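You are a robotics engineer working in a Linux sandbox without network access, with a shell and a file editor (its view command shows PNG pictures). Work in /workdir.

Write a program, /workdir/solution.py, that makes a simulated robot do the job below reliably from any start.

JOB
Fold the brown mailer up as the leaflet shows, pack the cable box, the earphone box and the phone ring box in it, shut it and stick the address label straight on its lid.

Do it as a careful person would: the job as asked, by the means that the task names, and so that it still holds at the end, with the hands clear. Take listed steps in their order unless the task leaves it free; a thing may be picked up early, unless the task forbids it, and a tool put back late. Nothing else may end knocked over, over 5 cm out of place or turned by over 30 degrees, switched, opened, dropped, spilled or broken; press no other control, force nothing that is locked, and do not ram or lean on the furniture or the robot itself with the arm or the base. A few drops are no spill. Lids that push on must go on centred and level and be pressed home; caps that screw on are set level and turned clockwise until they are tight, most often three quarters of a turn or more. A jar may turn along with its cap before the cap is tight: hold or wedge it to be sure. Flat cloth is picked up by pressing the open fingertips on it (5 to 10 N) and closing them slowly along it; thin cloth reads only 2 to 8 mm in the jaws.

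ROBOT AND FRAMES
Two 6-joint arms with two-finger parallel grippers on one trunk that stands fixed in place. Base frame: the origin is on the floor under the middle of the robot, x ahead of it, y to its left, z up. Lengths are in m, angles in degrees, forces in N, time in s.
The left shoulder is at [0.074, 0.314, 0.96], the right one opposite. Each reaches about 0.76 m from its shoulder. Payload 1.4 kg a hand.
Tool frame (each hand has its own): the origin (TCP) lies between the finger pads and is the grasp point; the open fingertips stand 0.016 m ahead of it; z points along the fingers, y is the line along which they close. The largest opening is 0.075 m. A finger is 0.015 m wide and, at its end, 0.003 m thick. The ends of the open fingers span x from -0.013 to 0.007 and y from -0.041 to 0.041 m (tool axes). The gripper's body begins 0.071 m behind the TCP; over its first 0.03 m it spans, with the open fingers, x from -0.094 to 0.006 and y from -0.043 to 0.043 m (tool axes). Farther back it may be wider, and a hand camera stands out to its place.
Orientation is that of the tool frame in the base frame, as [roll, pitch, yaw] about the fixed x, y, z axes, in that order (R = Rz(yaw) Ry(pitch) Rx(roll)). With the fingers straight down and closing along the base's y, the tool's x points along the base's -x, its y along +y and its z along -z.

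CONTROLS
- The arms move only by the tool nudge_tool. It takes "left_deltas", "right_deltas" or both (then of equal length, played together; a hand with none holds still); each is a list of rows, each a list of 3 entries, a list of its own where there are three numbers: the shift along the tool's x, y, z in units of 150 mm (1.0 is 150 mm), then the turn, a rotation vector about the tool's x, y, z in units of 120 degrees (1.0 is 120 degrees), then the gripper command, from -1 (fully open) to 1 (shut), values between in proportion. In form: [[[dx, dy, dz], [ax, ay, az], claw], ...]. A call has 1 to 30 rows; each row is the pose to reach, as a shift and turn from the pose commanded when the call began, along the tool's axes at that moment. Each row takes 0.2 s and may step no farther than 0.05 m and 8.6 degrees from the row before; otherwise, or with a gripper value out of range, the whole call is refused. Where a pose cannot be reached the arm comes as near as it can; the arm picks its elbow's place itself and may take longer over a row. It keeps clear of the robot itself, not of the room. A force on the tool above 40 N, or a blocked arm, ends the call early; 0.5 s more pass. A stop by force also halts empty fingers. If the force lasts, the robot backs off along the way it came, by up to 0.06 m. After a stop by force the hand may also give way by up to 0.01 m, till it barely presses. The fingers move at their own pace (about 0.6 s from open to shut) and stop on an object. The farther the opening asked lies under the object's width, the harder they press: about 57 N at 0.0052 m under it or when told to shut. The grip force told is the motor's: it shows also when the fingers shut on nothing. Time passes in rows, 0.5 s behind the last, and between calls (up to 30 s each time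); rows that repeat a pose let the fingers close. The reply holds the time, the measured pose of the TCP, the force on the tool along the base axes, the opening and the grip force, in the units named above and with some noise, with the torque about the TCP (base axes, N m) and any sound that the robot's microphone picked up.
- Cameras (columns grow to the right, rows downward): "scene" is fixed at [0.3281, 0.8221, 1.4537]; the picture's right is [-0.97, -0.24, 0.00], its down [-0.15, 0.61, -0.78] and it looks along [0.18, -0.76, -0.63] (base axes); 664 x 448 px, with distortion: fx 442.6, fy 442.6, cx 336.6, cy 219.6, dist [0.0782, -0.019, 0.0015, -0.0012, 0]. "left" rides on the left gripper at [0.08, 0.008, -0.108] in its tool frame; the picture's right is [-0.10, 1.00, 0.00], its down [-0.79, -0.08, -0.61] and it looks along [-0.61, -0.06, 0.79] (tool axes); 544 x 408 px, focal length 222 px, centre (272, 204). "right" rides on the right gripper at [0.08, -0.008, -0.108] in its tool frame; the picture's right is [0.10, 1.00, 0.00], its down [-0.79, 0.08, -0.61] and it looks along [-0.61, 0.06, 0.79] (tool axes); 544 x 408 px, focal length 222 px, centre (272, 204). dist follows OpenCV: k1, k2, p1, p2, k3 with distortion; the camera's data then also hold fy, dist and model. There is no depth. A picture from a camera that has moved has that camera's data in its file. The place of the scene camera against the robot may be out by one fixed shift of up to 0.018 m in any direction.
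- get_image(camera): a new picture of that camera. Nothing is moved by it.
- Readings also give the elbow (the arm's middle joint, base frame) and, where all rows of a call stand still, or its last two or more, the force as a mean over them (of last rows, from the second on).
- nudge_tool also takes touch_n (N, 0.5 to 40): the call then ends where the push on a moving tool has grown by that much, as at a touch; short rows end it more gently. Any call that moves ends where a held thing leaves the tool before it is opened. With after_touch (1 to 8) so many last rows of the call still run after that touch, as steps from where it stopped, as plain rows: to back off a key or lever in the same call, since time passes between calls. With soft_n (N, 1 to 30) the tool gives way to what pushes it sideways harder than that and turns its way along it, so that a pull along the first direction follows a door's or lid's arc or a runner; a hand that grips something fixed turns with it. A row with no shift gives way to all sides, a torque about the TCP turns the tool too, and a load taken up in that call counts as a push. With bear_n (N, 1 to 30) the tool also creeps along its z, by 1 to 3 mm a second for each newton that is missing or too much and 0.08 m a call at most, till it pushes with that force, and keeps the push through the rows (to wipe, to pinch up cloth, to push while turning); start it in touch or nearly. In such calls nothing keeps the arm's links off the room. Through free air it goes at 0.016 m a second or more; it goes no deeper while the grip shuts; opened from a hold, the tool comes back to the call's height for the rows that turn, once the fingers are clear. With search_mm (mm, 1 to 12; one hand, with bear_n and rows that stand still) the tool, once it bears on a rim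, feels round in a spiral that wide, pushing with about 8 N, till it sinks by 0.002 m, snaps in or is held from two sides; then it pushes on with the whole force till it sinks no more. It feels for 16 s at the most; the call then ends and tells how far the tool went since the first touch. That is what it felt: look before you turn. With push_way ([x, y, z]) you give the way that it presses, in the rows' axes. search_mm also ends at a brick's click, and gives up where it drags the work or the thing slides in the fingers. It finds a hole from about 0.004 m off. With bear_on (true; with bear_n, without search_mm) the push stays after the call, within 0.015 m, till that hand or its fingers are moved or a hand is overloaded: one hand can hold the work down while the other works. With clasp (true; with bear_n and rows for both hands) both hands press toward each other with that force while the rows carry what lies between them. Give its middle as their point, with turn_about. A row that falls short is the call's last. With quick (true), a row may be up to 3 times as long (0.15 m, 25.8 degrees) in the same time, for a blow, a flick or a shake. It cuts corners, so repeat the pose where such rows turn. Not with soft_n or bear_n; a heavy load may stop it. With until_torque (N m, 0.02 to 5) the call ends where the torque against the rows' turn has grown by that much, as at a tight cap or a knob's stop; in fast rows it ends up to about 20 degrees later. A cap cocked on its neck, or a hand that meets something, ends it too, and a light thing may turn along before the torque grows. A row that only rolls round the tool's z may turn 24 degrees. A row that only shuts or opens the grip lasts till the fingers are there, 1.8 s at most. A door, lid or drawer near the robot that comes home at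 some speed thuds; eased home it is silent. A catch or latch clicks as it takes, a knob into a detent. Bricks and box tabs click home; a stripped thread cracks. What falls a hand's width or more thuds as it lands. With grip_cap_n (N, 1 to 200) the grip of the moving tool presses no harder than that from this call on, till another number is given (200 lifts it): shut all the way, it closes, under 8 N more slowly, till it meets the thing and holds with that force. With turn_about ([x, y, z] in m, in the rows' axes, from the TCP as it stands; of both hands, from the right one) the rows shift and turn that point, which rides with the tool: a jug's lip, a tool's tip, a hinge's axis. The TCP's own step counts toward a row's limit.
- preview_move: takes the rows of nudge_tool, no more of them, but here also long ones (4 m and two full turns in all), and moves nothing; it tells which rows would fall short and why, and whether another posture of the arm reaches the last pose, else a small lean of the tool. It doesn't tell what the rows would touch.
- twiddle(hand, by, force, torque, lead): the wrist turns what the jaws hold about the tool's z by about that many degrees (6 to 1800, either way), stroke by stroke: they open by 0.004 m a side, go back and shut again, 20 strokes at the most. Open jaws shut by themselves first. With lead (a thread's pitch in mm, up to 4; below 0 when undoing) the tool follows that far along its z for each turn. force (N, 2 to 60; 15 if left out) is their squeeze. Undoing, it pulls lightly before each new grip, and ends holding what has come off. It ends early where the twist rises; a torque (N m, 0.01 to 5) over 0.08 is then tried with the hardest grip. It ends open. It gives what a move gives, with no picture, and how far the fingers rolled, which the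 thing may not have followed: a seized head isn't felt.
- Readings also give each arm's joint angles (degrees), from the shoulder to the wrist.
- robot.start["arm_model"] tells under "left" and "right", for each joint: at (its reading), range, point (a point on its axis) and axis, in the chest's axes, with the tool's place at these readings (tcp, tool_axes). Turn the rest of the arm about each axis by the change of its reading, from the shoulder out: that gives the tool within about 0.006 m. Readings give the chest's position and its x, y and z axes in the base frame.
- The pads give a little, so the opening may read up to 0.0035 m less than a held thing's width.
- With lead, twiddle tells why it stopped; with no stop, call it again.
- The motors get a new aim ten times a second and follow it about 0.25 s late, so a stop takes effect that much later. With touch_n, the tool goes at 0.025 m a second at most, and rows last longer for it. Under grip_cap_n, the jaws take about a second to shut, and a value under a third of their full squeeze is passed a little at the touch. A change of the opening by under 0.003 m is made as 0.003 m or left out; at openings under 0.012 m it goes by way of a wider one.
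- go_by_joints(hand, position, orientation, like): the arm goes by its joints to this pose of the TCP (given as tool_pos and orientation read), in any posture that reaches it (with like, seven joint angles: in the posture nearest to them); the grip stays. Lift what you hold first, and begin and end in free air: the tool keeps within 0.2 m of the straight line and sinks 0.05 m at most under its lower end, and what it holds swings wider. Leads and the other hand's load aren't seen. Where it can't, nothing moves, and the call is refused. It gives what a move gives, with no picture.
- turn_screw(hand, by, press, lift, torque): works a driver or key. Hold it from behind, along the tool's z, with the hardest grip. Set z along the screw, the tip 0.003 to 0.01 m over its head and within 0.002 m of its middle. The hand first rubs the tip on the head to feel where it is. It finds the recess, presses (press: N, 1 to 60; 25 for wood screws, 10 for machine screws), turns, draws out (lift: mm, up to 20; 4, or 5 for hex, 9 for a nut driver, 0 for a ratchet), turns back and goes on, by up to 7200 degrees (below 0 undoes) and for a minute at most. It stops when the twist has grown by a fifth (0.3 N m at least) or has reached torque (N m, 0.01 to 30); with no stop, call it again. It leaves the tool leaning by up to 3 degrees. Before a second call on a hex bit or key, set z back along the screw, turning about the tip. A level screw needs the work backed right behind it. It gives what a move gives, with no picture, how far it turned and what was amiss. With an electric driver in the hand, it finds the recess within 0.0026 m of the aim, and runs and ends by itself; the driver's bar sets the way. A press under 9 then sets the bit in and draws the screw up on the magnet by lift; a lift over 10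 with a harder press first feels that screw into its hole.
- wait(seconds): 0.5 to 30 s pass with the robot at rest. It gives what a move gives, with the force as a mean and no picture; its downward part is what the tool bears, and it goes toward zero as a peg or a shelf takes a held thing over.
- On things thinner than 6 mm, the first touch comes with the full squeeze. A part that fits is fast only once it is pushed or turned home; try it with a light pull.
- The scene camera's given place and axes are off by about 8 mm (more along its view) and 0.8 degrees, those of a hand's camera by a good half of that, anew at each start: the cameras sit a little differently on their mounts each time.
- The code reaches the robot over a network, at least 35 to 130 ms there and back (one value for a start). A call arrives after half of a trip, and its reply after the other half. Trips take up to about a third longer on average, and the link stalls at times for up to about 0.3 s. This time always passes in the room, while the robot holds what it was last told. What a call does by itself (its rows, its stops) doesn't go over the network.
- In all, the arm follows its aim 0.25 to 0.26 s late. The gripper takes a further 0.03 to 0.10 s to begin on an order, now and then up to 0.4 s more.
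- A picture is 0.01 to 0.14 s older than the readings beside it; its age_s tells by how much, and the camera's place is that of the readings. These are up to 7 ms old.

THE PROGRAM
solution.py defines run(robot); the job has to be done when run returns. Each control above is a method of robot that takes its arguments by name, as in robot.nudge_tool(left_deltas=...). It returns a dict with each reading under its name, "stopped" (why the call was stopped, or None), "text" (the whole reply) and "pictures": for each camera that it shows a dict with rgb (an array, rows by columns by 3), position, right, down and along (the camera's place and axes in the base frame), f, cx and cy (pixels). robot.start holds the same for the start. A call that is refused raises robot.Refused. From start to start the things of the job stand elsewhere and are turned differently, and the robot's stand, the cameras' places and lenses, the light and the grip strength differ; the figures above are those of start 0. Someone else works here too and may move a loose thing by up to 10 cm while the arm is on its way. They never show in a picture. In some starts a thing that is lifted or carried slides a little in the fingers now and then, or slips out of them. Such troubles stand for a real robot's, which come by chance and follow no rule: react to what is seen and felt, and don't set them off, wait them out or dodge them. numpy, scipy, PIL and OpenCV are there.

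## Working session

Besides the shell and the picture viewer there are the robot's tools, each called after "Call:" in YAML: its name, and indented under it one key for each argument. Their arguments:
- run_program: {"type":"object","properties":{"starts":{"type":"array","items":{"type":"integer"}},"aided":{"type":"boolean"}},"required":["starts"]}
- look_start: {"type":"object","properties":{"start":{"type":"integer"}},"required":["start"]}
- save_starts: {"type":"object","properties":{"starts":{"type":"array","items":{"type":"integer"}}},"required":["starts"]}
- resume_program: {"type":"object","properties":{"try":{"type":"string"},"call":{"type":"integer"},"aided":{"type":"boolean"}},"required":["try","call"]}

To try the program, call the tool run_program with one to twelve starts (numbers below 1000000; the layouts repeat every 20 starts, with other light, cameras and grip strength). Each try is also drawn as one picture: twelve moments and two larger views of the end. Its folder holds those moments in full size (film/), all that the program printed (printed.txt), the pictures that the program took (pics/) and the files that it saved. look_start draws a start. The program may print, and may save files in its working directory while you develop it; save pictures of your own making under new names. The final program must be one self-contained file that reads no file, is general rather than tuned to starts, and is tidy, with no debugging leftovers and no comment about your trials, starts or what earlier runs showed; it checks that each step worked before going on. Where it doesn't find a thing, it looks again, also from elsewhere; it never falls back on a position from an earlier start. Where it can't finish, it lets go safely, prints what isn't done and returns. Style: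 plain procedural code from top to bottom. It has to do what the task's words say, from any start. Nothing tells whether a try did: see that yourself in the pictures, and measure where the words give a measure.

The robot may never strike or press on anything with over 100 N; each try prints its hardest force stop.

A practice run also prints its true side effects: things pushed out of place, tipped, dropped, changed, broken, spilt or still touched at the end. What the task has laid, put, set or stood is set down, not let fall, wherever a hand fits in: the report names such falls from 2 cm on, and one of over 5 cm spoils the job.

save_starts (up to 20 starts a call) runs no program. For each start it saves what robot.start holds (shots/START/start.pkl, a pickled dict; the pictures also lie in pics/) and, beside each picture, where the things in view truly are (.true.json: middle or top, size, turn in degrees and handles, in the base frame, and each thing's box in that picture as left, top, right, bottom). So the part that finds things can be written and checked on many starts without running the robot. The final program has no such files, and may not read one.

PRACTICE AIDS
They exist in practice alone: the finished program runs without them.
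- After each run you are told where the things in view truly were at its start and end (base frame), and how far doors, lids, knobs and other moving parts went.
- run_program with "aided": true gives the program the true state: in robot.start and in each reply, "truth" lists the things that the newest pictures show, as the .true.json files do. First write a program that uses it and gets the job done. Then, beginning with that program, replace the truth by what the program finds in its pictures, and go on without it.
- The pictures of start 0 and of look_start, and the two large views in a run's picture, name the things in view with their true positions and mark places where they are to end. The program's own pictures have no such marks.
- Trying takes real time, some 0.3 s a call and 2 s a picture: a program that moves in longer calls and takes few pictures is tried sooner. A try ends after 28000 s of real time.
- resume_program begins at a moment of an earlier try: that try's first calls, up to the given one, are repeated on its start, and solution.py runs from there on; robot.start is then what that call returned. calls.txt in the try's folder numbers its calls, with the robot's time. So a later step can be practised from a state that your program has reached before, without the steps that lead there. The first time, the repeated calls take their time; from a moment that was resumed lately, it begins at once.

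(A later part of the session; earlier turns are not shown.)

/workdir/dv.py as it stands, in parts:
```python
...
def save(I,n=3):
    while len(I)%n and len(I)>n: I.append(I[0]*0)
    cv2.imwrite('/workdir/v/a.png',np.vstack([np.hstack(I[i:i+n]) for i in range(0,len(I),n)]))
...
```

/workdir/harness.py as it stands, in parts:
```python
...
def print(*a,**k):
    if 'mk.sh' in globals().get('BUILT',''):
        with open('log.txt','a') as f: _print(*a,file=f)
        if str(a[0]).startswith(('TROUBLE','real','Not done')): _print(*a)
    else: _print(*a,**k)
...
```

Call:
resume_program:
  try: "112_start301"
  call: 657
  aided: true

```text
start 301: the program ran to its end; ended at 865 s after 274 calls; force stops 0; side effects: ob cable was dropped, not set down; ob buds was dropped, not set down; cable box was let fall 8 cm into its place; earphone box was let fall 9 cm into its place; picture: runs/127_start301/film.png
truly, at the start (base frame, m): brown mailer middle [0.418, 0.043, 0.751], turned -58.0 degrees; cable box middle [0.438, 0.452, 0.762], turned -22.0 degrees; brown mailer inside top [0.422, 0.045, 0.753], turned -58.0 degrees; earphone box middle [0.406, 0.381, 0.762], turned -30.0 degrees; phone ring box middle [0.373, 0.31, 0.762], turned -19.0 degrees; address label middle [0.454, -0.355, 0.825], turned -88.0 degrees; brown mailer left inner wall middle [0.323, 0.197, 0.751], turned to -0.0 degrees (shut 90.0, open 0.0); label feeder middle [0.498, -0.354, 0.787], turned -88.0 degrees; brown mailer left wall top middle [0.339, 0.17, 0.751], turned to -0.0 degrees (shut 90.0, open 0.0); brown mailer left outer wall middle [0.356, 0.143, 0.751], turned to -0.0 degrees (shut 90.0, open 0.0); picking tray middle [0.406, 0.381, 0.757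], turned -25.0 degrees; brown mailer left back ear middle [0.429, 0.176, 0.751], turned to 0.0 degrees (shut 90.0, open 0.0); brown mailer left front ear middle [0.294, 0.092, 0.751], turned to -0.0 degrees (shut 90.0, open 0.0); brown mailer left lid wing middle [0.502, 0.21, 0.751], turned to 0.0 degrees (shut 90.0, open 0.0); right drawer of the table middle [0.448, -0.29, 0.655], slid to 0.0 (shut 0.0, open 0.31); brown mailer back wall middle [0.487, 0.085, 0.751], turned to -0.0 degrees (shut 90.0, open 0.0)
truly, at the end (base frame, m): brown mailer middle [0.378, -0.053, 0.751], turned -89.0 degrees; cable box middle [0.394, -0.016, 0.788], turned -179.0 degrees; brown mailer inside top [0.382, -0.053, 0.753], turned -89.0 degrees; earphone box middle [0.351, -0.008, 0.773], turned -93.0 degrees; phone ring box middle [0.373, 0.31, 0.762], turned -19.0 degrees; address label middle [0.454, -0.355, 0.825], turned -88.0 degrees; brown mailer right lid wing middle [0.431, -0.151, 0.86], turned to -1.3 degrees (shut 90.0, open 0.0); brown mailer right wall top middle [0.379, -0.139, 0.81], turned to 90.3 degrees (shut 90.0, open 0.0); picking tray middle [0.406, 0.381, 0.757], turned -25.0 degrees; brown mailer right outer wall middle [0.379, -0.142, 0.781], turned to 89.5 degrees (shut 90.0, open 0.0); brown mailer right inner wall middle [0.379, -0.135, 0.781], turned to 89.0 degrees (shut 90.0, open 0.0); label feeder middle [0.498, -0.354, 0.787], turned -88.0 degrees; brown mailer tuck flap middle [0.429, -0.053, 0.935], turned to 0.9 degrees (shut 90.0, open 0.0); brown mailer lid middle [0.429, -0.053, 0.859], turned to -0.7 degrees (shut 90.0, open 0.0); brown mailer front wall middle [0.326, -0.054, 0.78], turned to 90.3 degrees (shut 90.0, open 0.0);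 brown mailer left lid wing middle [0.428, 0.046, 0.86], turned to 0.0 degrees (shut 90.0, open 0.0)
truly, parts that move: brown mailer left inner wall turns from 90 (shut) to 0 (open) degrees: -0 at the start, -0 to 91.1 on the way, 91.1 at the end; brown mailer left wall top turns from 90 (shut) to 0 (open) degrees: -0 at the start, -0 to 88.2 on the way, 88.2 at the end; brown mailer left outer wall turns from 90 (shut) to 0 (open) degrees: -0 at the start, -0 to 89.5 on the way, 89.5 at the end; brown mailer left back ear turns from 90 (shut) to 0 (open) degrees: 0 at the start, 0 to 0 on the way, 0 at the end; brown mailer left front ear turns from 90 (shut) to 0 (open) degrees: -0 at the start, -0 to -0 on the way, -0 at the end; brown mailer left lid wing turns from 90 (shut) to 0 (open) degrees: 0 at the start, 0 to 0 on the way, 0 at the end; right drawer of the table slides from 0 (shut) to 310 (open) mm: 0 at the start, 0 to 0 on the way, 0 at the end; brown mailer back wall turns from 90 (shut) to 0 (open) degrees: -0 at the start, -0 to 90.5 on the way, 90.3 at the end
5 earphone box 28/10 [401 348 -31  19] e [ 7  1 -1] tilt 26 
   way earphone box (0, 35, 0.0) margin 56 room 68
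  16 earphone box 30/12 [401 348 -30  19] e [7 1 0] tilt 26 
   set aside earphone box [435.1 406.2 -25.1   5. ] [ 64. 128. 128. 131. 272.  56.  60. 130.]
   way earphone box (0, 37, 7) margin 60 room 47
  17 earphone box 43/0 [438 403 -26   6] e [ 9 -4  0] tilt 0 
   DROP earphone box 1.7 mailer frame [-50. -32.  23.] yaw -4 tilt 37; tray frame [ 115. -376.]
pack, try 2: the earphone box slipped out.
   snag ['pack:994', 'require:373']
   peek 18 snag [378 -53 -89] z751 tilt 0
   sync [ 1.  1. -0.] [-0. -1. -1.]
  21 earphone box 1/43 [406 -80 -88   3] e [ 55 -72   5] tilt 37 BAD
  22 earphone box 12/5 [368 -10 -95   4] e [17 -2 -2] tilt 37 
   slide earphone box [367.8 -10.1 -94.8   4.4] [ 44.2 -69.8   5.7  -0. ] (0, 30) [ 32.   4.  -2. -32. -28.]
pack, try 3: the earphone box is out of reach.
   snag ['pack:991', 'put_right:983', 'slide_box:971', 'require:373']
   peek 23 snag [378 -53 -89] z751 tilt 0
   sync [-1.  1. -0.] [-1. -1. -1.]
  26 earphone box 1/43 [406 -81 -87   3] e [ 55 -73   6] tilt 37 BAD
  27 earphone box 12/5 [367 -11 -95   4] e [16 -3 -2] tilt 37 
   slide earphone box [367.  -10.9 -94.7   4.2] [ 45.1 -69.5   5.6  -0. ] (0, 30) [ 33.   2.  -2. -33. -29.]
pack, try 4: the earphone box is out of reach.
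   snag ['pack:991', 'put_right:983', 'slide_box:971', 'require:373']
   peek 28 snag [378 -53 -89] z751 tilt 0
   sync [-1.  1.  1.] [-1. -1. -1.]
  31 earphone box 1/43 [407 -81 -87   3] e [ 56 -73   6] tilt 37 BAD
  32 earphone box 11/5 [368 -11 -94   4] e [17 -3 -1] tilt 37 BAD
  33 earphone box 27/21 [557  50 -20   5] e [206  58  73] tilt 37 
   way earphone box (-180, 22, 7) margin -99 room 68
   way earphone box (-90, 35, 0.0) margin 14 room 78
  34 earphone box 20/14 [546  38 -94   4] e [195  46  -1] tilt 37 
   way earphone box (-90, 35, 19.0) margin 1 room 78
  35 earphone box 20/18 [562  47 -14   3] e [211  55  79] tilt 37 
   way earphone box (-90, 35, 0.0) margin 6 room 78
  36 earphone box 21/16 [546  36 -93   4] e [195  44   0] tilt 37 
   way earphone box (-90, 35, 19.0) margin 2 room 78
  37 earphone box 20/18 [557  50 -23   5] e [206  58  70] tilt 37 
pack, try 5: the earphone box does not lie still.
   snag ['pack:993', 'pick:956', '<genexpr>:956', 'set_aside:935']
   peek 38 snag [378 -53 -89] z751 tilt 0
TROUBLE 16 pack did not work ['attempt']
   sync [-0.  1. -0.] [-1. -1. -1.]
real 341 s, began 06:18:10
```

```bash
cd /workdir; cat runs/127_start301/log.txt | cut -c1-200 | head -60; ls runs/127_start301 runs/127_start301/pics | head -80
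```

```text
runs/127_start301:
calls.txt
film
film.png
pics
printed.txt
shots.pkl
solution.py
trace.txt

runs/127_start301/pics:
708_left.json
708_left.png
709_scene.json
709_scene.png
714_left.json
714_left.png
715_scene.json
715_scene.png
732_scene.json
732_scene.png
733_left.json
733_left.png
734_right.json
734_right.png
737_scene.json
737_scene.png
742_left.json
742_left.png
743_right.json
743_right.png
744_scene.json
744_scene.png
749_left.json
749_left.png
750_right.json
750_right.png
751_scene.json
751_scene.png
752_left.json
752_left.png
753_scene.json
753_scene.png
759_left.json
759_left.png
760_scene.json
760_scene.png
765_left.json
765_left.png
766_scene.json
766_scene.png
781_scene.json
781_scene.png
782_left.json
782_left.png
783_right.json
783_right.png
786_scene.json
786_scene.png
791_left.json
791_left.png
792_right.json
792_right.png
793_scene.json
793_scene.png
798_left.json
798_left.png
799_right.json
799_right.png
800_scene.json
800_scene.png
801_left.json
801_left.png
802_scene.json
802_scene.png
803_left.json
803_left.png
804_scene.json
804_scene.png
809_left.jsoncat: runs/127_start301/log.txt: No such file or directory
```

View /workdir/runs/127_start301/film.png

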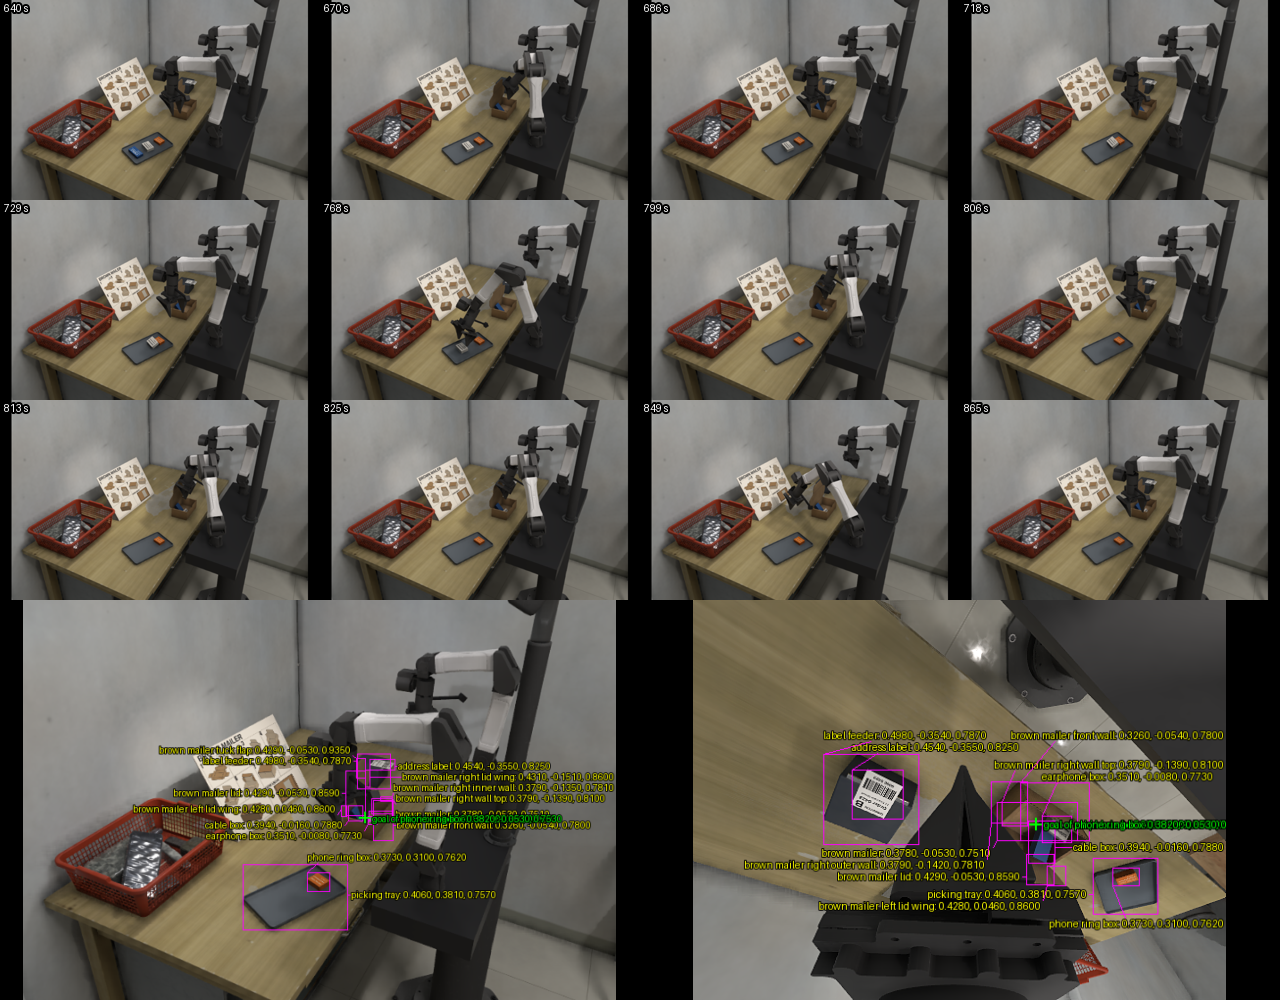

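```bash
cd /workdir; cat runs/127_start301/printed.txt | cut -c1-200 | head -60; python3 - <<'E'
from PIL import Image
import glob
fs=sorted(glob.glob('runs/127_start301/pics/*_left.png'))
print([f.split('/')[-1][:3] for f in fs])
sel=[f for f in fs if f.split('/')[-1][:3] in('742','749','752','759','765','798','801','803','809')]
W=Image.new('RGB',(544*3,408*3))
for i,f in enumerate(sel): W.paste(Image.open(f),(544*(i%3),408*(i//3)))
W.save('v/a.png')
E
```

```text
resumed /workdir/st/n_641.00_-0_-0.pkl
== 15 pack cable box call 658 t 642
  0 cable box 56/0 [447 449 -22   5] e [ 9 -3  0] tilt 0 
   way cable box (-90, 34, 0) margin 70 room 31
  1 cable box 42/0 [447 449 -22   5] e [ 9 -3  0] tilt 0 
   DROP cable box 1.99 mailer frame [-42.  13.  38.] yaw 90 tilt 133; tray frame [ 156. -364.]
pack, try 1: the cable box slipped out.
   snag ['pack:994', 'require:373']
   peek 2 snag [378 -53 -89] z751 tilt 0
   sync [ 2.  1. -2.] [ 0. -1. -0.]
  3  121/1 [378 -53 -89] e [ 4 -3  0] front=91(+3) back=91(-2) ro=90(+0) rt=90(-5) ri=89(+7) 
  4 put_right 128/1 [378 -53 -89] e [ 6 -4  0] lo=90(-1) lt=88(-4) li=91(+4) 
  5 cable box 13/7 [391 -17   2   3] e [-3 -2  1] tilt 133 BAD
== 16 pack earphone box call 709 t 684
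  6 earphone box 43/0 [414 377 150   5] e [ 8 -4  0] tilt 0 
   way earphone box (-180, 37, 7) margin 60 room 37
  7 earphone box 37/6 [414 378 149   5] e [ 8 -3 -1] tilt 0 
   DROP earphone box 0.1 mailer frame [-404.   16.   21.] yaw 59 tilt 26; tray frame [  3. -36.]
pack, try 1: the earphone box slipped out.
   snag ['pack:994', 'require:373']
   peek 8 snag [378 -53 -89] z751 tilt 0
   sync [ 2. -0.  1.] [-0. -1. -1.]
  11 earphone box 2/42 [406 -80 -88   3] e [  12 -427  -58] tilt 26 BAD
  12 earphone box 4/7 [ 505  -46 -139    5] e [ 111 -393   71] tilt 26 BAD
  13 earphone box 43/0 [405 339 -32   6] e [11 -8 -2] tilt 26 
   way earphone box (-180, 22, 7) margin -66 room 46
   way earphone box (0, 35, -9.0) margin 52 room 46
  14 earphone box 28/13 [406 338 -32   7] e [12 -9 -2] tilt 26 
   way earphone box (0, 25, -9.0) margin 32 room 44
  15 earphone box 28/10 [401 348 -31  19] e [ 7  1 -1] tilt 26 
   way earphone box (0, 35, 0.0) margin 56 room 68
  16 earphone box 30/12 [401 348 -30  19] e [7 1 0] tilt 26 
   set aside earphone box [435.1 406.2 -25.1   5. ] [ 64. 128. 128. 131. 272.  56.  60. 130.]
   way earphone box (0, 37, 7) margin 60 room 47
  17 earphone box 43/0 [438 403 -26   6] e [ 9 -4  0] tilt 0 
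   DROP earphone box 1.7 mailer frame [-50. -32.  23.] yaw -4 tilt 37; tray frame [ 115. -376.]
pack, try 2: the earphone box slipped out.
   snag ['pack:994', 'require:373']
   peek 18 snag [378 -53 -89] z751 tilt 0
   sync [ 1.  1. -0.] [-0. -1. -1.]
  21 earphone box 1/43 [406 -80 -88   3] e [ 55 -72   5] tilt 37 BAD
  22 earphone box 12/5 [368 -10 -95   4] e [17 -2 -2] tilt 37 
   slide earphone box [367.8 -10.1 -94.8   4.4] [ 44.2 -69.8   5.7  -0. ] (0, 30) [ 32.   4.  -2. -32. -28.]
pack, try 3: the earphone box is out of reach.
   snag ['pack:991', 'put_right:983', 'slide_box:971', 'require:373']
   peek 23 snag [378 -53 -89] z751 tilt 0
   sync [-1.  1. -0.] [-1. -1. -1.]
  26 earphone box 1/43 [406 -81 -87   3] e [ 55 -73   6] tilt 37 BAD
  27 earphone box 12/5 [367 -11 -95   4] e [16 -3 -2] tilt 37 
   slide earphone box [367.  -10.9 -94.7   4.2] [ 45.1 -69.5   5.6  -0. ] (0, 30) [ 33.   2.  -2. -33. -29.]
pack, try 4: the earphone box is out of reach.
   snag ['pack:991', 'put_right:983', 'slide_box:971', 'require:373']
   peek 28 snag [378 -53 -89] z751 tilt 0
   sync [-1.  1.  1.] [-1. -1. -1.]
  31 earphone box 1/43 [407 -81 -87   3] e [ 56 -73   6] tilt 37 BAD
  32 earphone box 11/5 [368 -11 -94   4] e [17 -3 -1] tilt 37 BAD
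  33 earphone box 27/21 [557  50 -20   5] e [206  58  73] tilt 37 
   way earphone box (-180, 22, 7) margin -99 room 68
   way earphone box (-90, 35, 0.0) margin 14 room 78
  34 earphone box 20/14 [546  38 -94   4] e [195  46  -1] tilt 37 
['708', '714', '733', '742', '749', '752', '759', '765', '782', '791', '798', '801', '803', '809', '815', '823', '831', '855', '872', '881', '888', '891', '893', '900', '907', '910', '912', '919', '926', '929', '931', '937', '943', '951', '959', '967', '972']
```

View /workdir/v/a.png

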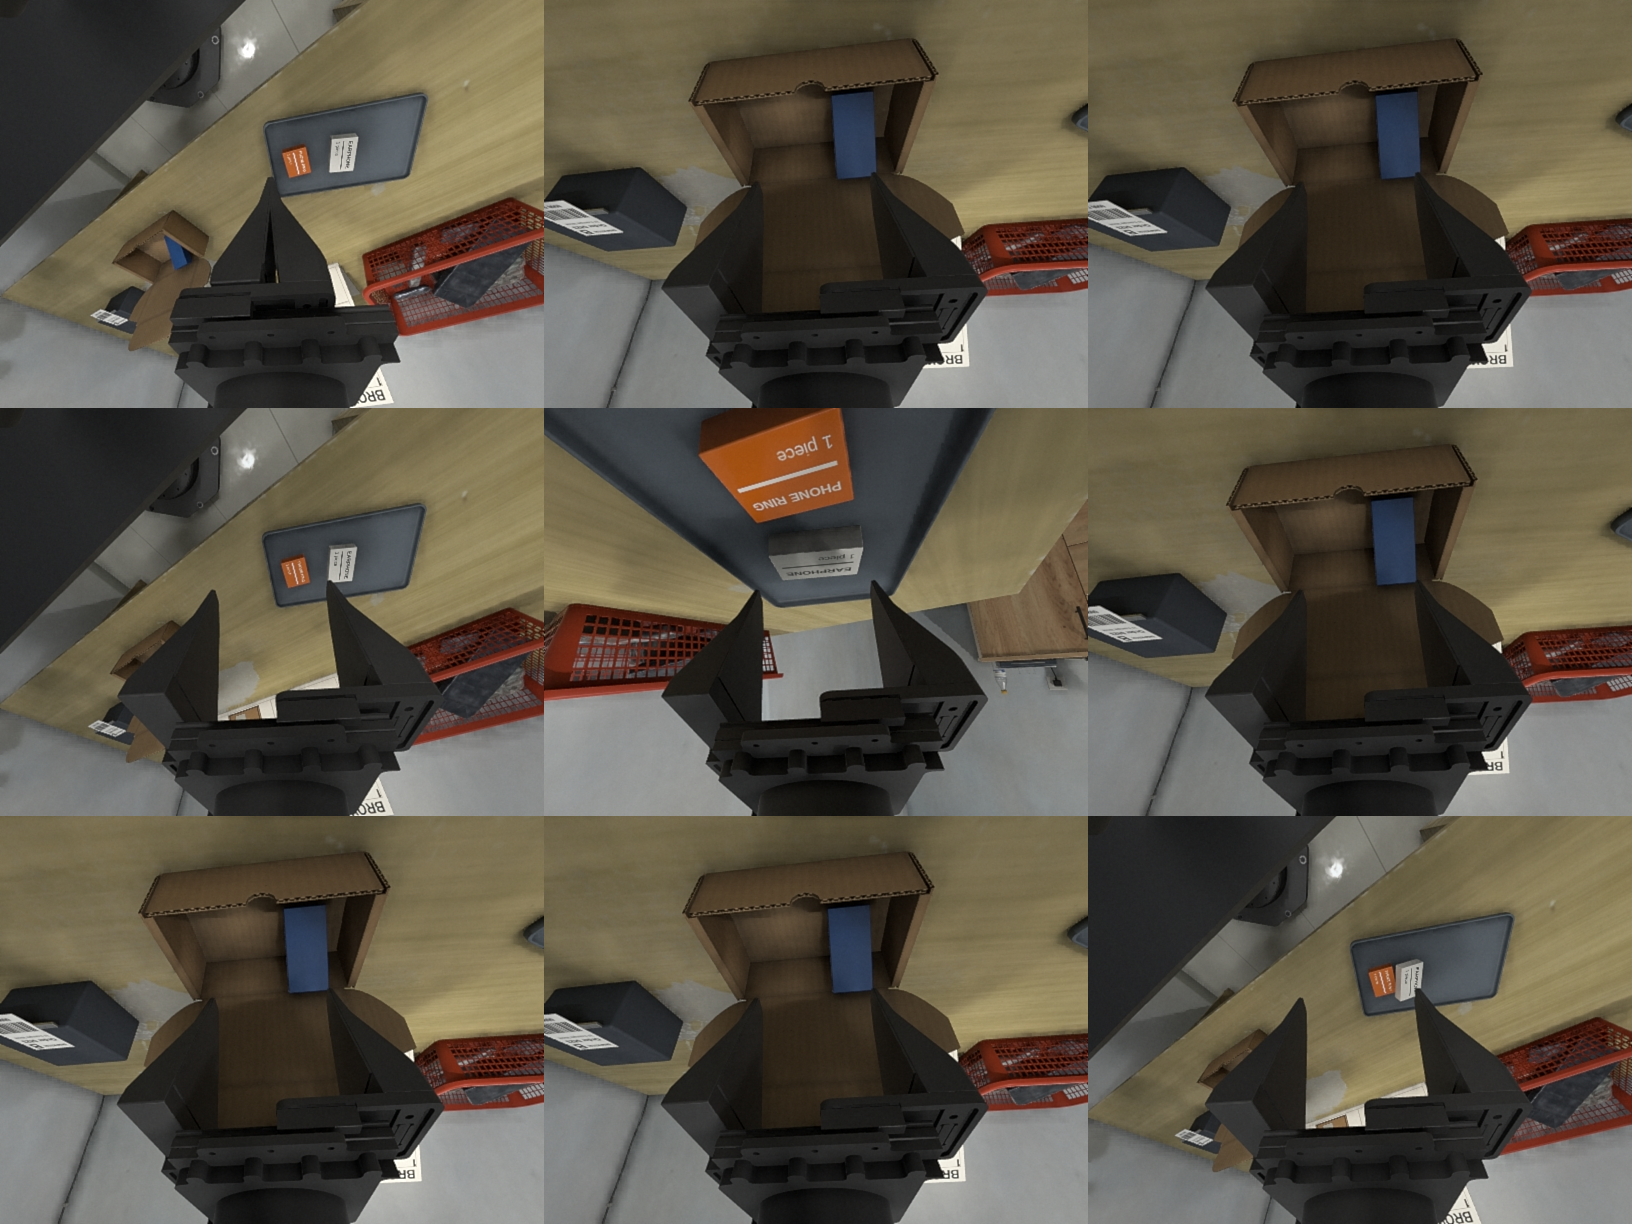

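```bash
cd /workdir; grep -lE "slipped" runs/*/printed.txt runs/*/log.txt 2>/dev/null | while read f; do if ! grep -q DROP $f; then echo "$f: $(grep -hE -A1 'slipped' $f | cut -c1-110 | tr '\n' ';')"; fi; done; echo; echo full runs past packing: $(grep -lE "== 18|packed, shut" runs/*/printed.txt runs/*/log.txt 2>/dev/null | xargs -n1 dirname | sort -u | wc -l)
```

```text
runs/102_start104/printed.txt: pack, try 1: the phone ring box slipped out.;The mailer is folded, packed, shut and labelled.;
runs/102_start117/printed.txt: pack, try 1: the phone ring box slipped out.;The mailer is folded, packed, shut and labelled.;
runs/119_start409/printed.txt: pack, try 1: the earphone box slipped out.;   snag ['pack:906', 'require:372'];
runs/121_start409/printed.txt: pack, try 3: the cable box slipped out.;   snag ['pack:916', 'require:372'];
runs/122_start409/printed.txt: pack, try 1: the phone ring box slipped out.;   snag ['pack:916', 'require:372'];
runs/123_start501/printed.txt: pack, try 1: the cable box slipped out.;pack, try 2: the cable box slipped out.;pack, try 3: the cable box slipped out.;Not done: pack cable box, pack earphone box, pack phone ring box, ready lid, fold flap, fold wing right, fold ;

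full runs past packing: 82
```

```bash
cd /workdir; cat src/d_look.py
```

```text
"## Looking"
MAILER=solid([panel[3] for panel in PANELS.values()],3)
FOLDS=['rock','roll','up']+HINGES
def pictures(*cameras):
    views=[make_view(camera,call('get_image',camera=camera)['pictures'][camera],S.reading) for camera in cameras]
    dbg(keep(views))
    return views
def mailer_points(): origin,frame=work_frame(); return sheet(S.fold)@frame.T+origin
def mailer_frames(x):
    turn=rot(Z,x[2]); R,t=map(np.array,zip(*panel_frames(dict(zip(FOLDS,x[3:]))).values()))
    return turn@R,t@turn.T+[*x[:2],TABLE_TOP]
def screened(views):
    """The views, with the mailer's standing panels noted as hiding what lies behind them."""
    for view in views: view.screen=moved_planes(MAILER.planes,*mailer_frames(np.r_[S.place,[S.fold[name] for name in FOLDS]]))[1:]
    return views
def fit_mailer(views,place,fold,moved=(),shift=6,reaches=(14,8,5)):
    """Fit the mailer from a guess; the hinges that were just moved are the least sure."""
    doubt=[shift,shift,shift/2]+[9 if name in moved else 2.5 if name in HINGES else .6 for name in FOLDS]
    return fit_thing(views,card_mask,MAILER,mailer_frames,np.r_[place,[fold.get(name,0) for name in FOLDS]],doubt,reaches,True)
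def search_mailer(views,fold,xs,ys,yaws):
    points=sheet(fold)
    return search(views,[(card_mask,points[::len(points)//110],1)],xs,ys,yaws)
def look(expected={},*others,lost=False):
    """Measure the mailer's place and folds, which are expected to be as given, or else as in one of the others.

    Where that does not fit, or a step was broken off, the hinges that were worked on are tried at all angles.
    """
    views=pictures(*CAMERAS); S.stirred|=expected; S.worked|=set(S.stirred)
    folds=[S.fold,*(S.guesses or[S.fold|S.stirred])] if lost else[S.fold|expected|other for other in({},*others)]
    if not lost: S.guesses=folds
    def likeliest(guesses,*loose):
        results=[fit_mailer(views,place,fold,S.stirred if lost else expected,*loose) for place,fold in guesses]
        return max(results,key=lambda result:result.evidence+4*(result is results[0]))
    def varied(result,name,angles):
        place,fold=result.x[:3],dict(zip(FOLDS,result.x[3:]))
        return likeliest([(place,fold)]+[(place,fold|{name:angle}) for angle in angles])
    result=likeliest([(S.place,fold) for fold in folds])
    if lost or not result.good:
        x,y,yaw=S.place; guesses=[(search_mailer(views,fold,around(x,120,12),around(y,120,12),around(yaw,42,7)),fold) for fold in folds]
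        result=likeliest([(S.place,folds[0])]+guesses,12,(24,14,8,5))
        for name in FOLDS:
            if name in S.worked and(lost or not result.good): result=varied(result,name,range(-45*(name[-3:]=='ear'),121,15))
        for name in('back','lid','front'):
            if not result.good: result=varied(result,name,result.x[3+FOLDS.index(name)]+np.array([-24,-12,12,24]))
    dbg(judge(result,views))
    require(passable(result),'the mailer was not seen clearly')
    adopt(result); work_at(*result.x[:3]); S.fold=dict(zip(FOLDS,result.x[3:]))|{'roll':0,'up':0}|S.locked
    S.stirred,S.guesses={},[]
    if S.fold['rock']<8: S.fold['rock']=0
    for h in S.grips: note_grip(h,S.grips[h][0])
def locate(name,h,finder):
    """Look for a thing from one place after another."""
    for x,y,turn in((270,330,30),(300,360,-10),(330,220,-30),(350,440,30),(330,120,0)):
        go(h,in_base(h,(x,-y*SIDE[h],984),rot(Z,turn*SIDE[h])@DOWN),step=45); result=finder(pictures(h,'scene'))
        dbg(judge_thing(name,result))
        if result.good: return result
    raise Trouble('the %s was not found'%name)
def find_blank(views): return fit_mailer(views,search_mailer(views,{},range(200,520,12),range(-170,180,12),around(-90,60,6)),{},(),12,(24,14,8,5))
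def find_block(views,mask_of,size,foot,xs,ys,yaws,*known):
    """Search a part of the table for a block of one colour, and measure its x, y, yaw and height above the table."""
    length,width,height=size; top=foot+height
    guess=search(views,[(mask_of,patch(length,width,top),1),(mask_of,border(length+26,width+26,top),-.7)],xs,ys,yaws)
    guesses=[np.r_[guess+[0,0,turn],foot] for turn in(0,90) if turn==0 or np.ptp(yaws)>90]+list(known)
    return max((fit_thing(views,mask_of,block_shape(*size),standing,guess,[8,8,10,1.5],(22,14,10,6,4)) for guess in guesses),key=lambda result:result.evidence)
def held_block(h,views,mask_of,size,middle,axes):
    """Measure how a block sits in a hand now, from its middle and its axes in the tool frame as it was taken."""
    p,R=true_pose(h); poses=[camera_pose(view) for view in views]
    def moved(x): return middle+[x[0],0,x[1]],rot(Y,x[2])@axes
    def place(x):
        centre,turn=moved(x); turn=R@turn
        return turn[None],(p+R@centre-turn[:,2]*size[2]/2)[None],poses
    result=fit(views,[mask_of(view) for view in views],block_shape(*size),place,np.zeros(3),np.diag([4.,3,5])**2,(24,14,8) if views[0].camera==h else(8,5,4))
    dbg(judge_held('',result))
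    return moved(result.x*(result.found>=6))
def find_label(views): return find_block(views,label_mask,LABEL,74,range(280,620,9),range(-560,-180,9),around(-90,30,15))
def find_tray(views):
    guess=search(views,[(slate_mask,border(230,130,8),1),(slate_mask,border(285,185,8),-1)],range(220,660,14),range(130,560,14),range(0,180,10))
    return fit_thing(views,slate_mask,block_shape(250,150,14),standing,np.r_[guess,0],[12,12,8,.5],(18,10,6))
def leaning(x):
    """The frame of the leaflet at x, y and yaw."""
    return (rot(Z,x[2])@rot(X,60))[None],np.array([[x[0],x[1],TABLE_TOP]])
def find_leaflet(views):
    inside,beyond=[(border(420+grow,297+grow,0,8)+148*Y)@rot(X,60).T for grow in(-30,40)]
    guess=search(views,[(paper_mask,inside,1),(paper_mask,beyond,-1)],range(480,820,14),range(-260,260,14),around(-90,18,6))
    result=fit_thing(views,paper_mask,solid([[(-210,0),(210,0),(210,297),(-210,297)]],2,20),leaning,guess,[15,15,5],(18,10,6))
    result.good=result.found>max(25,1.5*result.missed)
    return result
```

```bash
cd /workdir; cat src/b_see.py
```

```text
"## Cameras"
"# The outer and inner outline of an open finger as its own hand's camera sees it."
FINGER_OUTER=np.array([(6.4,39.6,11.2),(6.5,40.4,6.3),(6.5,41.5,.2),(6.6,42.6,-7),(6.8,44.4,-15.5),(6.9,48,-24),(7,51.9,-33.7),(7.1,55.9,-43.4),(7.2,59.6,-53.1)])
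FINGER_INNER=np.array([(3.7,37.3,14.8),(-1.5,36.6,13),(-6.9,36.6,9.9),(-11.4,36.8,5.1),(-16.8,36.8,-1),(-23,37.1,-8.2),(-29.2,37.5,-15.5),(-36.2,37.9,-24),(-43.9,38.4,-32.5)])
def project(picture,pose,points):
    """Pixels at which a camera at this pose sees the points."""
    local=(points-pose[0])@pose[1]; x,y=np.moveaxis(local[...,:2]/np.maximum(local[...,2:],1),-1,0)
    if 'dist' in picture:
        k1,k2,p1,p2,k3=picture['dist']; r=np.minimum(x*x+y*y,2); grow=1+k1*r+k2*r**2+k3*r**3
        x,y=x*grow+2*p1*x*y+p2*(r+2*x*x),y*grow+p1*(r+2*y*y)+2*p2*x*y
    return np.stack([picture['f']*x+picture['cx']-.5,picture.get('fy',picture['f'])*y+picture['cy']-.5],-1)
def given_pose(picture):
    u,_,v=np.linalg.svd(np.array([picture['right'],picture['down'],picture['along']]).T)
    return 1000*np.array(picture['position']),u@v
def shifted(pose,by): return pose[0]+by[:3],Rotation.from_rotvec(by[3:],degrees=True).as_matrix()@pose[1]
def sample(image,pixels):
    """The image's values at the pixels, and 0 outside it."""
    return map_coordinates(image,[pixels[...,1],pixels[...,0]],order=1)
def peak_offset(before,peak,after): return np.clip(.5*(before-after)/(before-2*peak+after-1e-9),-1,1)
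def find_mount(h,picture):
    """Pose of a hand's camera in its tool frame, from the outlines of the open fingers."""
    s=SIDE[h]; right=unit(np.array([.0974*s,.9952,0])); along=np.array([-.6093,.0596*s,.7908]); along=unit(along-right*(along@right))
    drawn=np.array([79.8,-8*s,-107.8]),np.array([right,np.cross(along,right),along]).T
    image=cv2.GaussianBlur(picture['rgb'][...,0]**.7,(0,0),.7); steps=np.linspace(0,8,25)
    points=np.array([np.array([np.interp(steps,range(9),c) for c in outline.T]).T*[1,k,1]-.46*Y for k in(1,-1) for outline in(FINGER_OUTER,FINGER_INNER)])
    def pixels(by): return project(picture,shifted(drawn,by),points)
    normals=unit(np.gradient(pixels(np.zeros(6)),axis=1))[...,::-1]*[1,-1]*np.array([1,-1,-1,1])[:,None,None]
    def contrast(by): at=pixels(by); return np.clip(sample(image,at+1.5*normals)-sample(image,at-1.5*normals),-5,5).sum()
    by=max((np.r_[drawn[1]@shift,0,0,0] for shift in itertools.product(range(-10,11),range(-10,11),(-9,-4.5,0,4.5,9))),key=contrast)
    for reach in(3,2,2):
        at,t=pixels(by),np.arange(-reach,reach+.01,.25)
        slope=gaussian_filter1d(sample(image,at[:,:,None]+t[:,None]*normals[:,:,None]),2,axis=2,order=1)
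        k=slope[...,1:-1].argmax(2)[...,None]+1; near=[np.take_along_axis(slope,k+i,2)[...,0] for i in(-1,0,1)]
        edges=at+normals*(t[k[...,0]]+.25*peak_offset(*near))[...,None]; weight=np.clip(near[1]/.6,0,1)/.3
        def misfit(x): return np.r_[(((pixels(x)-edges)*normals).sum(2)*weight).ravel(),x[:3]/4,x[3:]/.17]
        by=least_squares(misfit,by,loss='soft_l1').x
    return shifted(drawn,by)
def make_view(camera,picture,reading):
    """A picture with its log brightness, its two log colour ratios, the joint angles, and bodies that screen the view."""
    rgb=picture['rgb'].astype(np.float32); log=np.log(cv2.GaussianBlur(rgb,(0,0),.9)+3)
    return SimpleNamespace(camera=camera,picture=picture,screen=np.zeros((0,1,4)),light=np.log(rgb.mean(2)+6),red=log[...,0]-log[...,1],yellow=log[...,1]-log[...,2],q={h:joints(h,*read_pose(h,reading)) for h in HANDS},width={h:1000*reading[h+'_gripper_width'] for h in HANDS})
def camera_pose(view,errors=None):
    """Where the view's camera truly is."""
    error=(errors or S.errors)[view.camera]
    if view.camera=='scene': return shifted(given_pose(view.picture),error)
    p,R=arm(view.camera,view.q[view.camera]+error)[:2]; mount=S.mounts[view.camera]
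    return p+R@mount[0],R@mount[1]
"## Fitting shapes to pictures"
def solid(outlines,height,piece=14):
    """Flat convex bodies: their faces as planes, and their edges cut into short pieces."""
    planes,pieces,owners=[],[],[]
    for k,outline in enumerate(outlines):
        normals,offsets=sides_of(outline); faces=[(0,0,1,height),(0,0,-1,0),*np.c_[normals,0*offsets,offsets]]
        planes.append(faces+[faces[0]]*(10-len(faces))); corners=np.array(outline,float)
        edges=[(np.r_[a,z],np.r_[b,z]) for a,b in zip(corners,np.roll(corners,1,0)) for z in(0,height)]
        if height>8: edges+=[(np.r_[a,0],np.r_[a,height]) for a in corners]
        for a,b in edges:
            cuts=np.linspace(a,b,int(np.linalg.norm(b-a)/piece+1.5)); pieces+=zip(cuts,cuts[1:]); owners+=[k]*(len(cuts)-1)
    return SimpleNamespace(planes=np.array(planes,float),pieces=np.array(pieces),owners=np.array(owners))
def moved_planes(planes,R,t):
    normals=planes[...,:3]@R.transpose(0,2,1)
    return np.concatenate([normals,planes[...,3:]+normals@t[...,None]],2)
def block_planes(shape,pad):
    centres,axes,halves=shape
    return moved_planes(np.concatenate([np.tile(np.r_[np.eye(3),-np.eye(3)],(len(halves),1,1)),np.tile(halves+pad,2)[...,None]],2),axes,centres)
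def arm_planes(view):
    """The faces of the robot's parts, which hide what lies behind them."""
    out=[block_planes(TRUNK,0)]
    for h in HANDS:
        p,R=arm(h,view.q[h]+S.errors[h])[:2]; w=view.width[h]/2; own=h==view.camera; pad=1.5 if own else 6
        fingers=np.array([[(1,0,0,6.5+pad),(0,0,1,16+pad),(0,-k,0,pad-w),(0,k,.25,w+7+pad),(-.75,0,.66,12.5+pad),(0,0,-1,72)] for k in(1,-1)])
        out+=[block_planes(some(arm_blocks(h,p,R,75),[3] if own else slice(3,None)),pad),moved_planes(fingers,np.array([R,R]),np.array([p,p]))]
    return np.concatenate(out)
def first_hit(eye,points,planes,shrink=0):
    """Where the rays from the eye through the points first meet a body, in parts of the way to each point."""
    flat=planes.reshape(-1,4).astype(np.float32); rate=(points-eye).astype(np.float32)@flat[:,:3].T+np.float32(1e-9)
    t=((flat[:,3]-shrink-flat[:,:3]@eye).astype(np.float32)/rate).reshape(len(points),*planes.shape[:2]); leaving=(rate>0).reshape(t.shape)
    enter,leave=np.where(leaving,0,t).max(2),np.where(leaving,t,np.inf).min(2)
    return np.where(enter<leave,enter,np.inf).min(1,initial=np.inf)
def edge_clues(view,pose,planes,ends,mask,reach,inner):
    """For each piece of edge in view: its number, its normal in the picture, and likely edges along that normal."""
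    eye,middle=pose[0],ends.mean(1); pixels=project(view.picture,pose,ends); centre=pixels.mean(1); depth=(middle-eye)@pose[1][:,2]
    along=pixels[:,1]-pixels[:,0]; normal=unit(along)[:,::-1]*[1,-1]; size=np.array(mask.shape[::-1])
    seen=np.flatnonzero((depth>40)&(centre>3).all(1)&(centre<size-4).all(1)&(np.linalg.norm(along,axis=1)>1.5))
    seen=seen[first_hit(eye,middle[seen],planes,.3)>1-1/depth[seen]]; seen=seen[first_hit(eye,middle[seen],view.screen)>1]
    pixel=normal[seen]@pose[1][:,:2].T*(depth[seen]/view.picture['f'])[:,None]; arms=arm_planes(view)
    def covered(bodies,offsets,limit): return np.array([first_hit(eye,middle[seen]+k*pixel,bodies)<limit for k in offsets])
    left2,left,right,right2=covered(planes,(-2.5,-.3,.3,2.5),9); thick=covered(planes,(-6,6),9).any(0)
    outline=(left&left2&~right&~right2)|(right&right2&~left&~left2)
    keep=(outline|(inner&left&right&left2&right2))&~covered(arms,(-2,2),np.where(outline,1.3,1)).any(0)
    seen,outline=seen[keep],outline[keep]; normal=normal[seen]*np.where(left[keep],1,-1)[:,None]
    t=np.arange(-reach-4,reach+4.1,.5); line=centre[seen,None,None]+t[:,None,None]*normal[:,None,None]+np.linspace(-.4,.4,5)[:,None]*along[seen,None,None]
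    inside,light=sample(mask,line).mean(2),sample(view.light,line).mean(2)
    step=-gaussian_filter1d(inside,2.6,order=1)*3.6*np.clip(np.roll(inside,5,1)+.5,0,1)*np.clip(.5-np.roll(inside,-5,1),0,1)
    shade=np.hypot(gaussian_filter1d(light,1.8,order=1)*25,np.maximum(gaussian_filter1d(light,4)-gaussian_filter1d(light,1.5),0)*25)
    shade=.5*np.tanh(shade)*np.clip(np.minimum(np.roll(inside,6,1),np.roll(inside,-6,1))+.3,0,1)
    strength=np.where(outline[:,None],step,shade); before,peak,after=strength[:,7:-9],strength[:,8:-8],strength[:,9:-7]
    order=np.argsort(np.where((peak>before)&(peak>=after),-peak,0),1)[:,:5]
    offsets=np.take_along_axis(t[8:-8]+.5*peak_offset(before,peak,after),order,1)
    weights=np.take_along_axis(np.where((peak>before)&(peak>=after),np.clip(peak,0,1)**2,0),order,1)
    known=(abs(inside[:,abs(t)<5]).mean(1)>.5)&thick[keep]
    return SimpleNamespace(seen=seen,normal=normal,offsets=offsets,weights=weights,outline=outline&known,noise=np.hypot(.8,view.picture['f']/depth[seen]),centre=centre[seen])
def fit(views,masks,shape,place,start,covariance,reaches,inner=False):
    """Adjust a shape's parameters, and any camera errors behind them, until its edges lie on those of the pictures.

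    place(x) gives the bodies' frames and the views' camera poses. The result also counts the pieces of outline
    that were found and missed, and weighs the evidence of all edges.
    """
    x,prior=start.copy(),np.linalg.inv(covariance); free=np.flatnonzero(np.diag(covariance)>1e-5)
    def edges(R,t): return shape.pieces@R[shape.owners].transpose(0,2,1)+t[shape.owners,None]
    for reach in reaches:
        R,t,poses=place(x); ends,planes=edges(R,t),moved_planes(shape.planes,R,t)
        clues=[edge_clues(view,pose,planes,ends,mask,reach,inner and reach<12) for view,pose,mask in zip(views,poses,masks)]
        def across(x):
            R,t,poses=place(x); middles=edges(R,t).mean(1)
            return np.concatenate([(project(view.picture,pose,middles[c.seen])*c.normal).sum(1) for view,pose,c in zip(views,poses,clues)])
        here=across(x); slopes=np.zeros((len(here),len(x)))
        for k in free: slopes[:,k]=(across(x+.05*np.eye(len(x))[k])-here)/.05
        offsets,weights,outline,noise=[np.concatenate([getattr(c,name) for c in clues]) for name in('offsets','weights','outline','noise')]
        spread=np.minimum(((slopes@covariance)*slopes).sum(1),(reach/2)**2); change=np.zeros(len(x))
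        for cooling in .55**np.arange(9):
            variance=noise**2+cooling*spread; likely=weights*np.exp(-.5*(offsets-(slopes@change)[:,None])**2/variance[:,None])
            share=likely/(likely.sum(1,keepdims=True)+.03); trust=.5/variance
            information=slopes.T@(slopes*(trust*share.sum(1))[:,None])+prior
            change=np.linalg.solve(information,slopes.T@(trust*(share*offsets).sum(1))+prior@(start-x))
        x=x+change
    found=share.sum(1)>.5
    dbg(setattr(S,'clues',(clues,found,slopes@change)))
    evidence=(np.log((likely.sum(1)+.03)/.1)*np.where(outline,1,.5)).sum()-(x-start)@prior@(x-start)
    evidence+=.15*sum(covered_area(view,pose,planes,mask) for view,pose,mask in zip(views,poses,masks))
    return SimpleNamespace(x=x,covariance=np.linalg.inv(information),found=(outline&found).sum(),missed=(outline&~found).sum(),evidence=evidence)
CAMERAS=('left','right','scene')
"# How far each camera error may stray between two looks; the joints have some play."
PLAY=np.diag(np.r_[[.25]*12,[.3]*3,[.02]*3]**2)
def fit_thing(views,mask_of,shape,frames,start,doubt,reaches=(14,8,5),inner=False):
    """Fit a thing's parameters together with the cameras' errors; frames(parameters) places its bodies."""
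    n=len(start); covariance=np.zeros((n+18,n+18)); covariance[:n,:n]=np.diag(np.square(doubt)); covariance[n:,n:]=S.doubt+PLAY
    def errors(x): return dict(zip(CAMERAS,x[n:].reshape(3,6)))
    def place(x): return *frames(x[:n]),[camera_pose(view,errors(x)) for view in views]
    result=fit(views,[mask_of(view) for view in views],shape,place,np.r_[start,S.usual],covariance,reaches,inner)
    result.errors,result.doubt,result.x=errors(result.x),result.covariance[n:,n:],result.x[:n]
    result.good=result.found>=6 and result.missed<.3*result.found
    return result
def passable(result):
    """Whether the best fit to be had will do; a background of the thing's own colour hides some of its outline."""
    return result.found>=6 and result.missed<(.25+.15*S.tries)*result.found
def adopt(result):
    """Work with the camera errors of this fit from now on, and let them correct the usual ones."""
    S.errors=result.errors; gain=S.doubt@np.linalg.inv(S.doubt+PLAY)
    S.usual=S.usual+gain@(np.concatenate([S.errors[c] for c in CAMERAS])-S.usual)
    S.doubt=S.doubt-gain@(S.doubt+PLAY-result.doubt)@gain.T+.03*PLAY
def coarse_rays(view,pose):
    """Points on the rays through every eighth pixel, row by row."""
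    picture=view.picture; v,u=np.mgrid[4:view.light.shape[0]:8,4:view.light.shape[1]:8]
    return pose[0]+np.c_[(u.ravel()-picture['cx'])/picture['f'],(v.ravel()-picture['cy'])/picture['f'],np.ones(u.size)]@pose[1].T
def covered_area(view,pose,planes,mask):
    """How much of the mask the bodies explain; what they cover outside it counts against them."""
    rays=coarse_rays(view,pose); covered=first_hit(pose[0],rays,planes)<first_hit(pose[0],rays,view.screen)
    return mask[4::8,4::8].ravel()[covered]@np.isinf(first_hit(pose[0],rays[covered],arm_planes(view)))
def unhidden(view,mask):
    """The mask, with 0 wherever an arm is in the way."""
    pose=camera_pose(view); free=np.isinf(first_hit(pose[0],coarse_rays(view,pose),arm_planes(view))).reshape(mask[4::8,4::8].shape)
    return np.pad(mask*cv2.resize(free*1.,mask.shape[::-1]),1)
def search(views,parts,xs,ys,yaws):
    """The pose (x, y, yaw) on the table at which a pattern of (mask, points, weight) parts is seen best."""
    places=np.array([(x,y,TABLE_TOP) for x in xs for y in ys]); scores=np.zeros((len(yaws),len(places)))
    for view in views:
        pose=camera_pose(view); shown=first_hit(pose[0],places,block_planes(S.obstacles.get('leaflet',TRUNK),0))>1
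        shown&=first_hit(pose[0],places+20*Z,view.screen)>1
        for mask_of,points,weight in parts:
            mask=unhidden(view,cv2.GaussianBlur(mask_of(view),(0,0),1.5))
            for k,yaw in enumerate(yaws):
                pixels=project(view.picture,pose,places[:,None]+points@rot(Z,yaw).T)+1.5
                u,v=np.moveaxis(np.clip(pixels,0,np.array(mask.shape[::-1])-1).astype(int),-1,0); scores[k]+=weight*mask[v,u].mean(1)*shown
    k,i=np.unravel_index(scores.argmax(),scores.shape)
    return np.r_[places[i,:2],yaws[k]]
def around(middle,span,step): return middle+np.arange(-span,span+.1,step)
def patch(length,width,height,n=4):
    """Points over a level rectangle."""
    return np.array([(x*length,y*width,height) for x in np.linspace(-.42,.42,n) for y in np.linspace(-.42,.42,n)])
def border(length,width,height,n=5):
    """Points along the sides of a level rectangle."""
    return np.array([(x*length,y*width,height) for t in np.linspace(-.4,.4,n) for k in(-.5,.5) for x,y in((t,k),(k,t))])
def block_shape(length,width,height): return solid([[(x*length/2,y*width/2) for x,y in((-1,-1),(1,-1),(1,1),(-1,1))]],height,10)
def standing(x):
    """The frame of a thing at x, y, yaw and height."""
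    return rot(Z,x[2])[None],np.array([[x[0],x[1],TABLE_TOP+x[3]]])
"## Colours"
def table_grid(view,height=0,step=5):
    """Points spread over the table's front part, and their pixels."""
    x,y=np.meshgrid(np.arange(120,800,step),np.arange(-650,700,step),indexing='ij'); points=np.stack([x,y,0*x+TABLE_TOP+height],-1)
    return points,project(view.picture,camera_pose(view),points)
def learn_wood(view):
    """Note the table's colour in this camera; all other colours are told from it."""
    pixels=table_grid(view)[1]; red,yellow,light=[sample(image,pixels).ravel() for image in(view.red,view.yellow,view.light)]
    wood=(light>3.9)&(yellow-red>.15); counts,edges=np.histogram(red[wood],np.arange(-.2,.4,.01))
    wood&=abs(red-edges[gaussian_filter1d(counts*1.,1.5).argmax()]-.005)<.03
    S.wood[view.camera]=np.median(red[wood]),np.median(yellow[wood])
def tint(view): return view.red-S.wood[view.camera][0],view.yellow-S.wood[view.camera][1],cv2.GaussianBlur(view.light,(0,0),.8)
def all_of(*tests): return np.clip(np.minimum.reduce(tests),-1,1)
def card_mask(view):
    """1 where the picture shows card, -1 where it shows something else, and 0 where it is too dark to tell."""
    red,_,light=tint(view)
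    return all_of((red-.0425)/.034,(.36-red)/.04)*np.clip((light-3.3)/.4,0,1)
def blue_mask(view):
    red,yellow,_=tint(view)
    return all_of((-.76-red-yellow)/.12)
def orange_mask(view):
    red,yellow,_=tint(view)
    return all_of((red-.22)/.08,(yellow-.6*red+.3)/.1)
def white_mask(view):
    red,yellow,light=tint(view)
    return all_of((-.17-yellow)/.05,np.maximum(np.minimum((red+yellow+.425)/.035,(light-3.95)/.15),(light-4.75)/.15),(red+yellow+.6)/.05)
def label_mask(view):
    """White that is brighter than the table."""
    red,yellow,light=tint(view); wood=np.median(np.r_[4.6,light[(abs(red)<.03)&(abs(yellow)<.05)&(light>3.5)]])
    return all_of((-.15-yellow)/.06,(cv2.morphologyEx(light,cv2.MORPH_CLOSE,np.ones((3,3)))-wood-.05)/.2)
def slate_mask(view):
    """The dark, bluish grey of the tray and the feeder."""
    red,yellow,light=tint(view)
    return all_of((-.38-red-yellow)/.06,(4.6-light)/.2)
def paper_mask(view):
    red,yellow,light=tint(view)
    return all_of((red+yellow+.35)/.03,np.maximum((-.1-yellow)/.05,(red-.04)/.03),(light-4.2)/.2)
```

```bash
cd /workdir; for d in 123_start501 102_start104 102_start117; do echo == $d; ls runs/$d; grep -n "grip_cap_n" runs/$d/calls.txt | cut -c1-200 | head -20; done; sed -n 1,3p runs/123_start501/calls.txt | cut -c1-300
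```

```text
== 123_start501
calls.txt
film
film.png
pics
printed.txt
solution.py
== 102_start104
calls.txt
film
film.png
pics
printed.txt
solution.py
== 102_start117
calls.txt
film
film.png
pics
printed.txt
solution.py
1 0.1 s preview_move
2 1.7 s nudge_tool
3 1.8 s get_image
```

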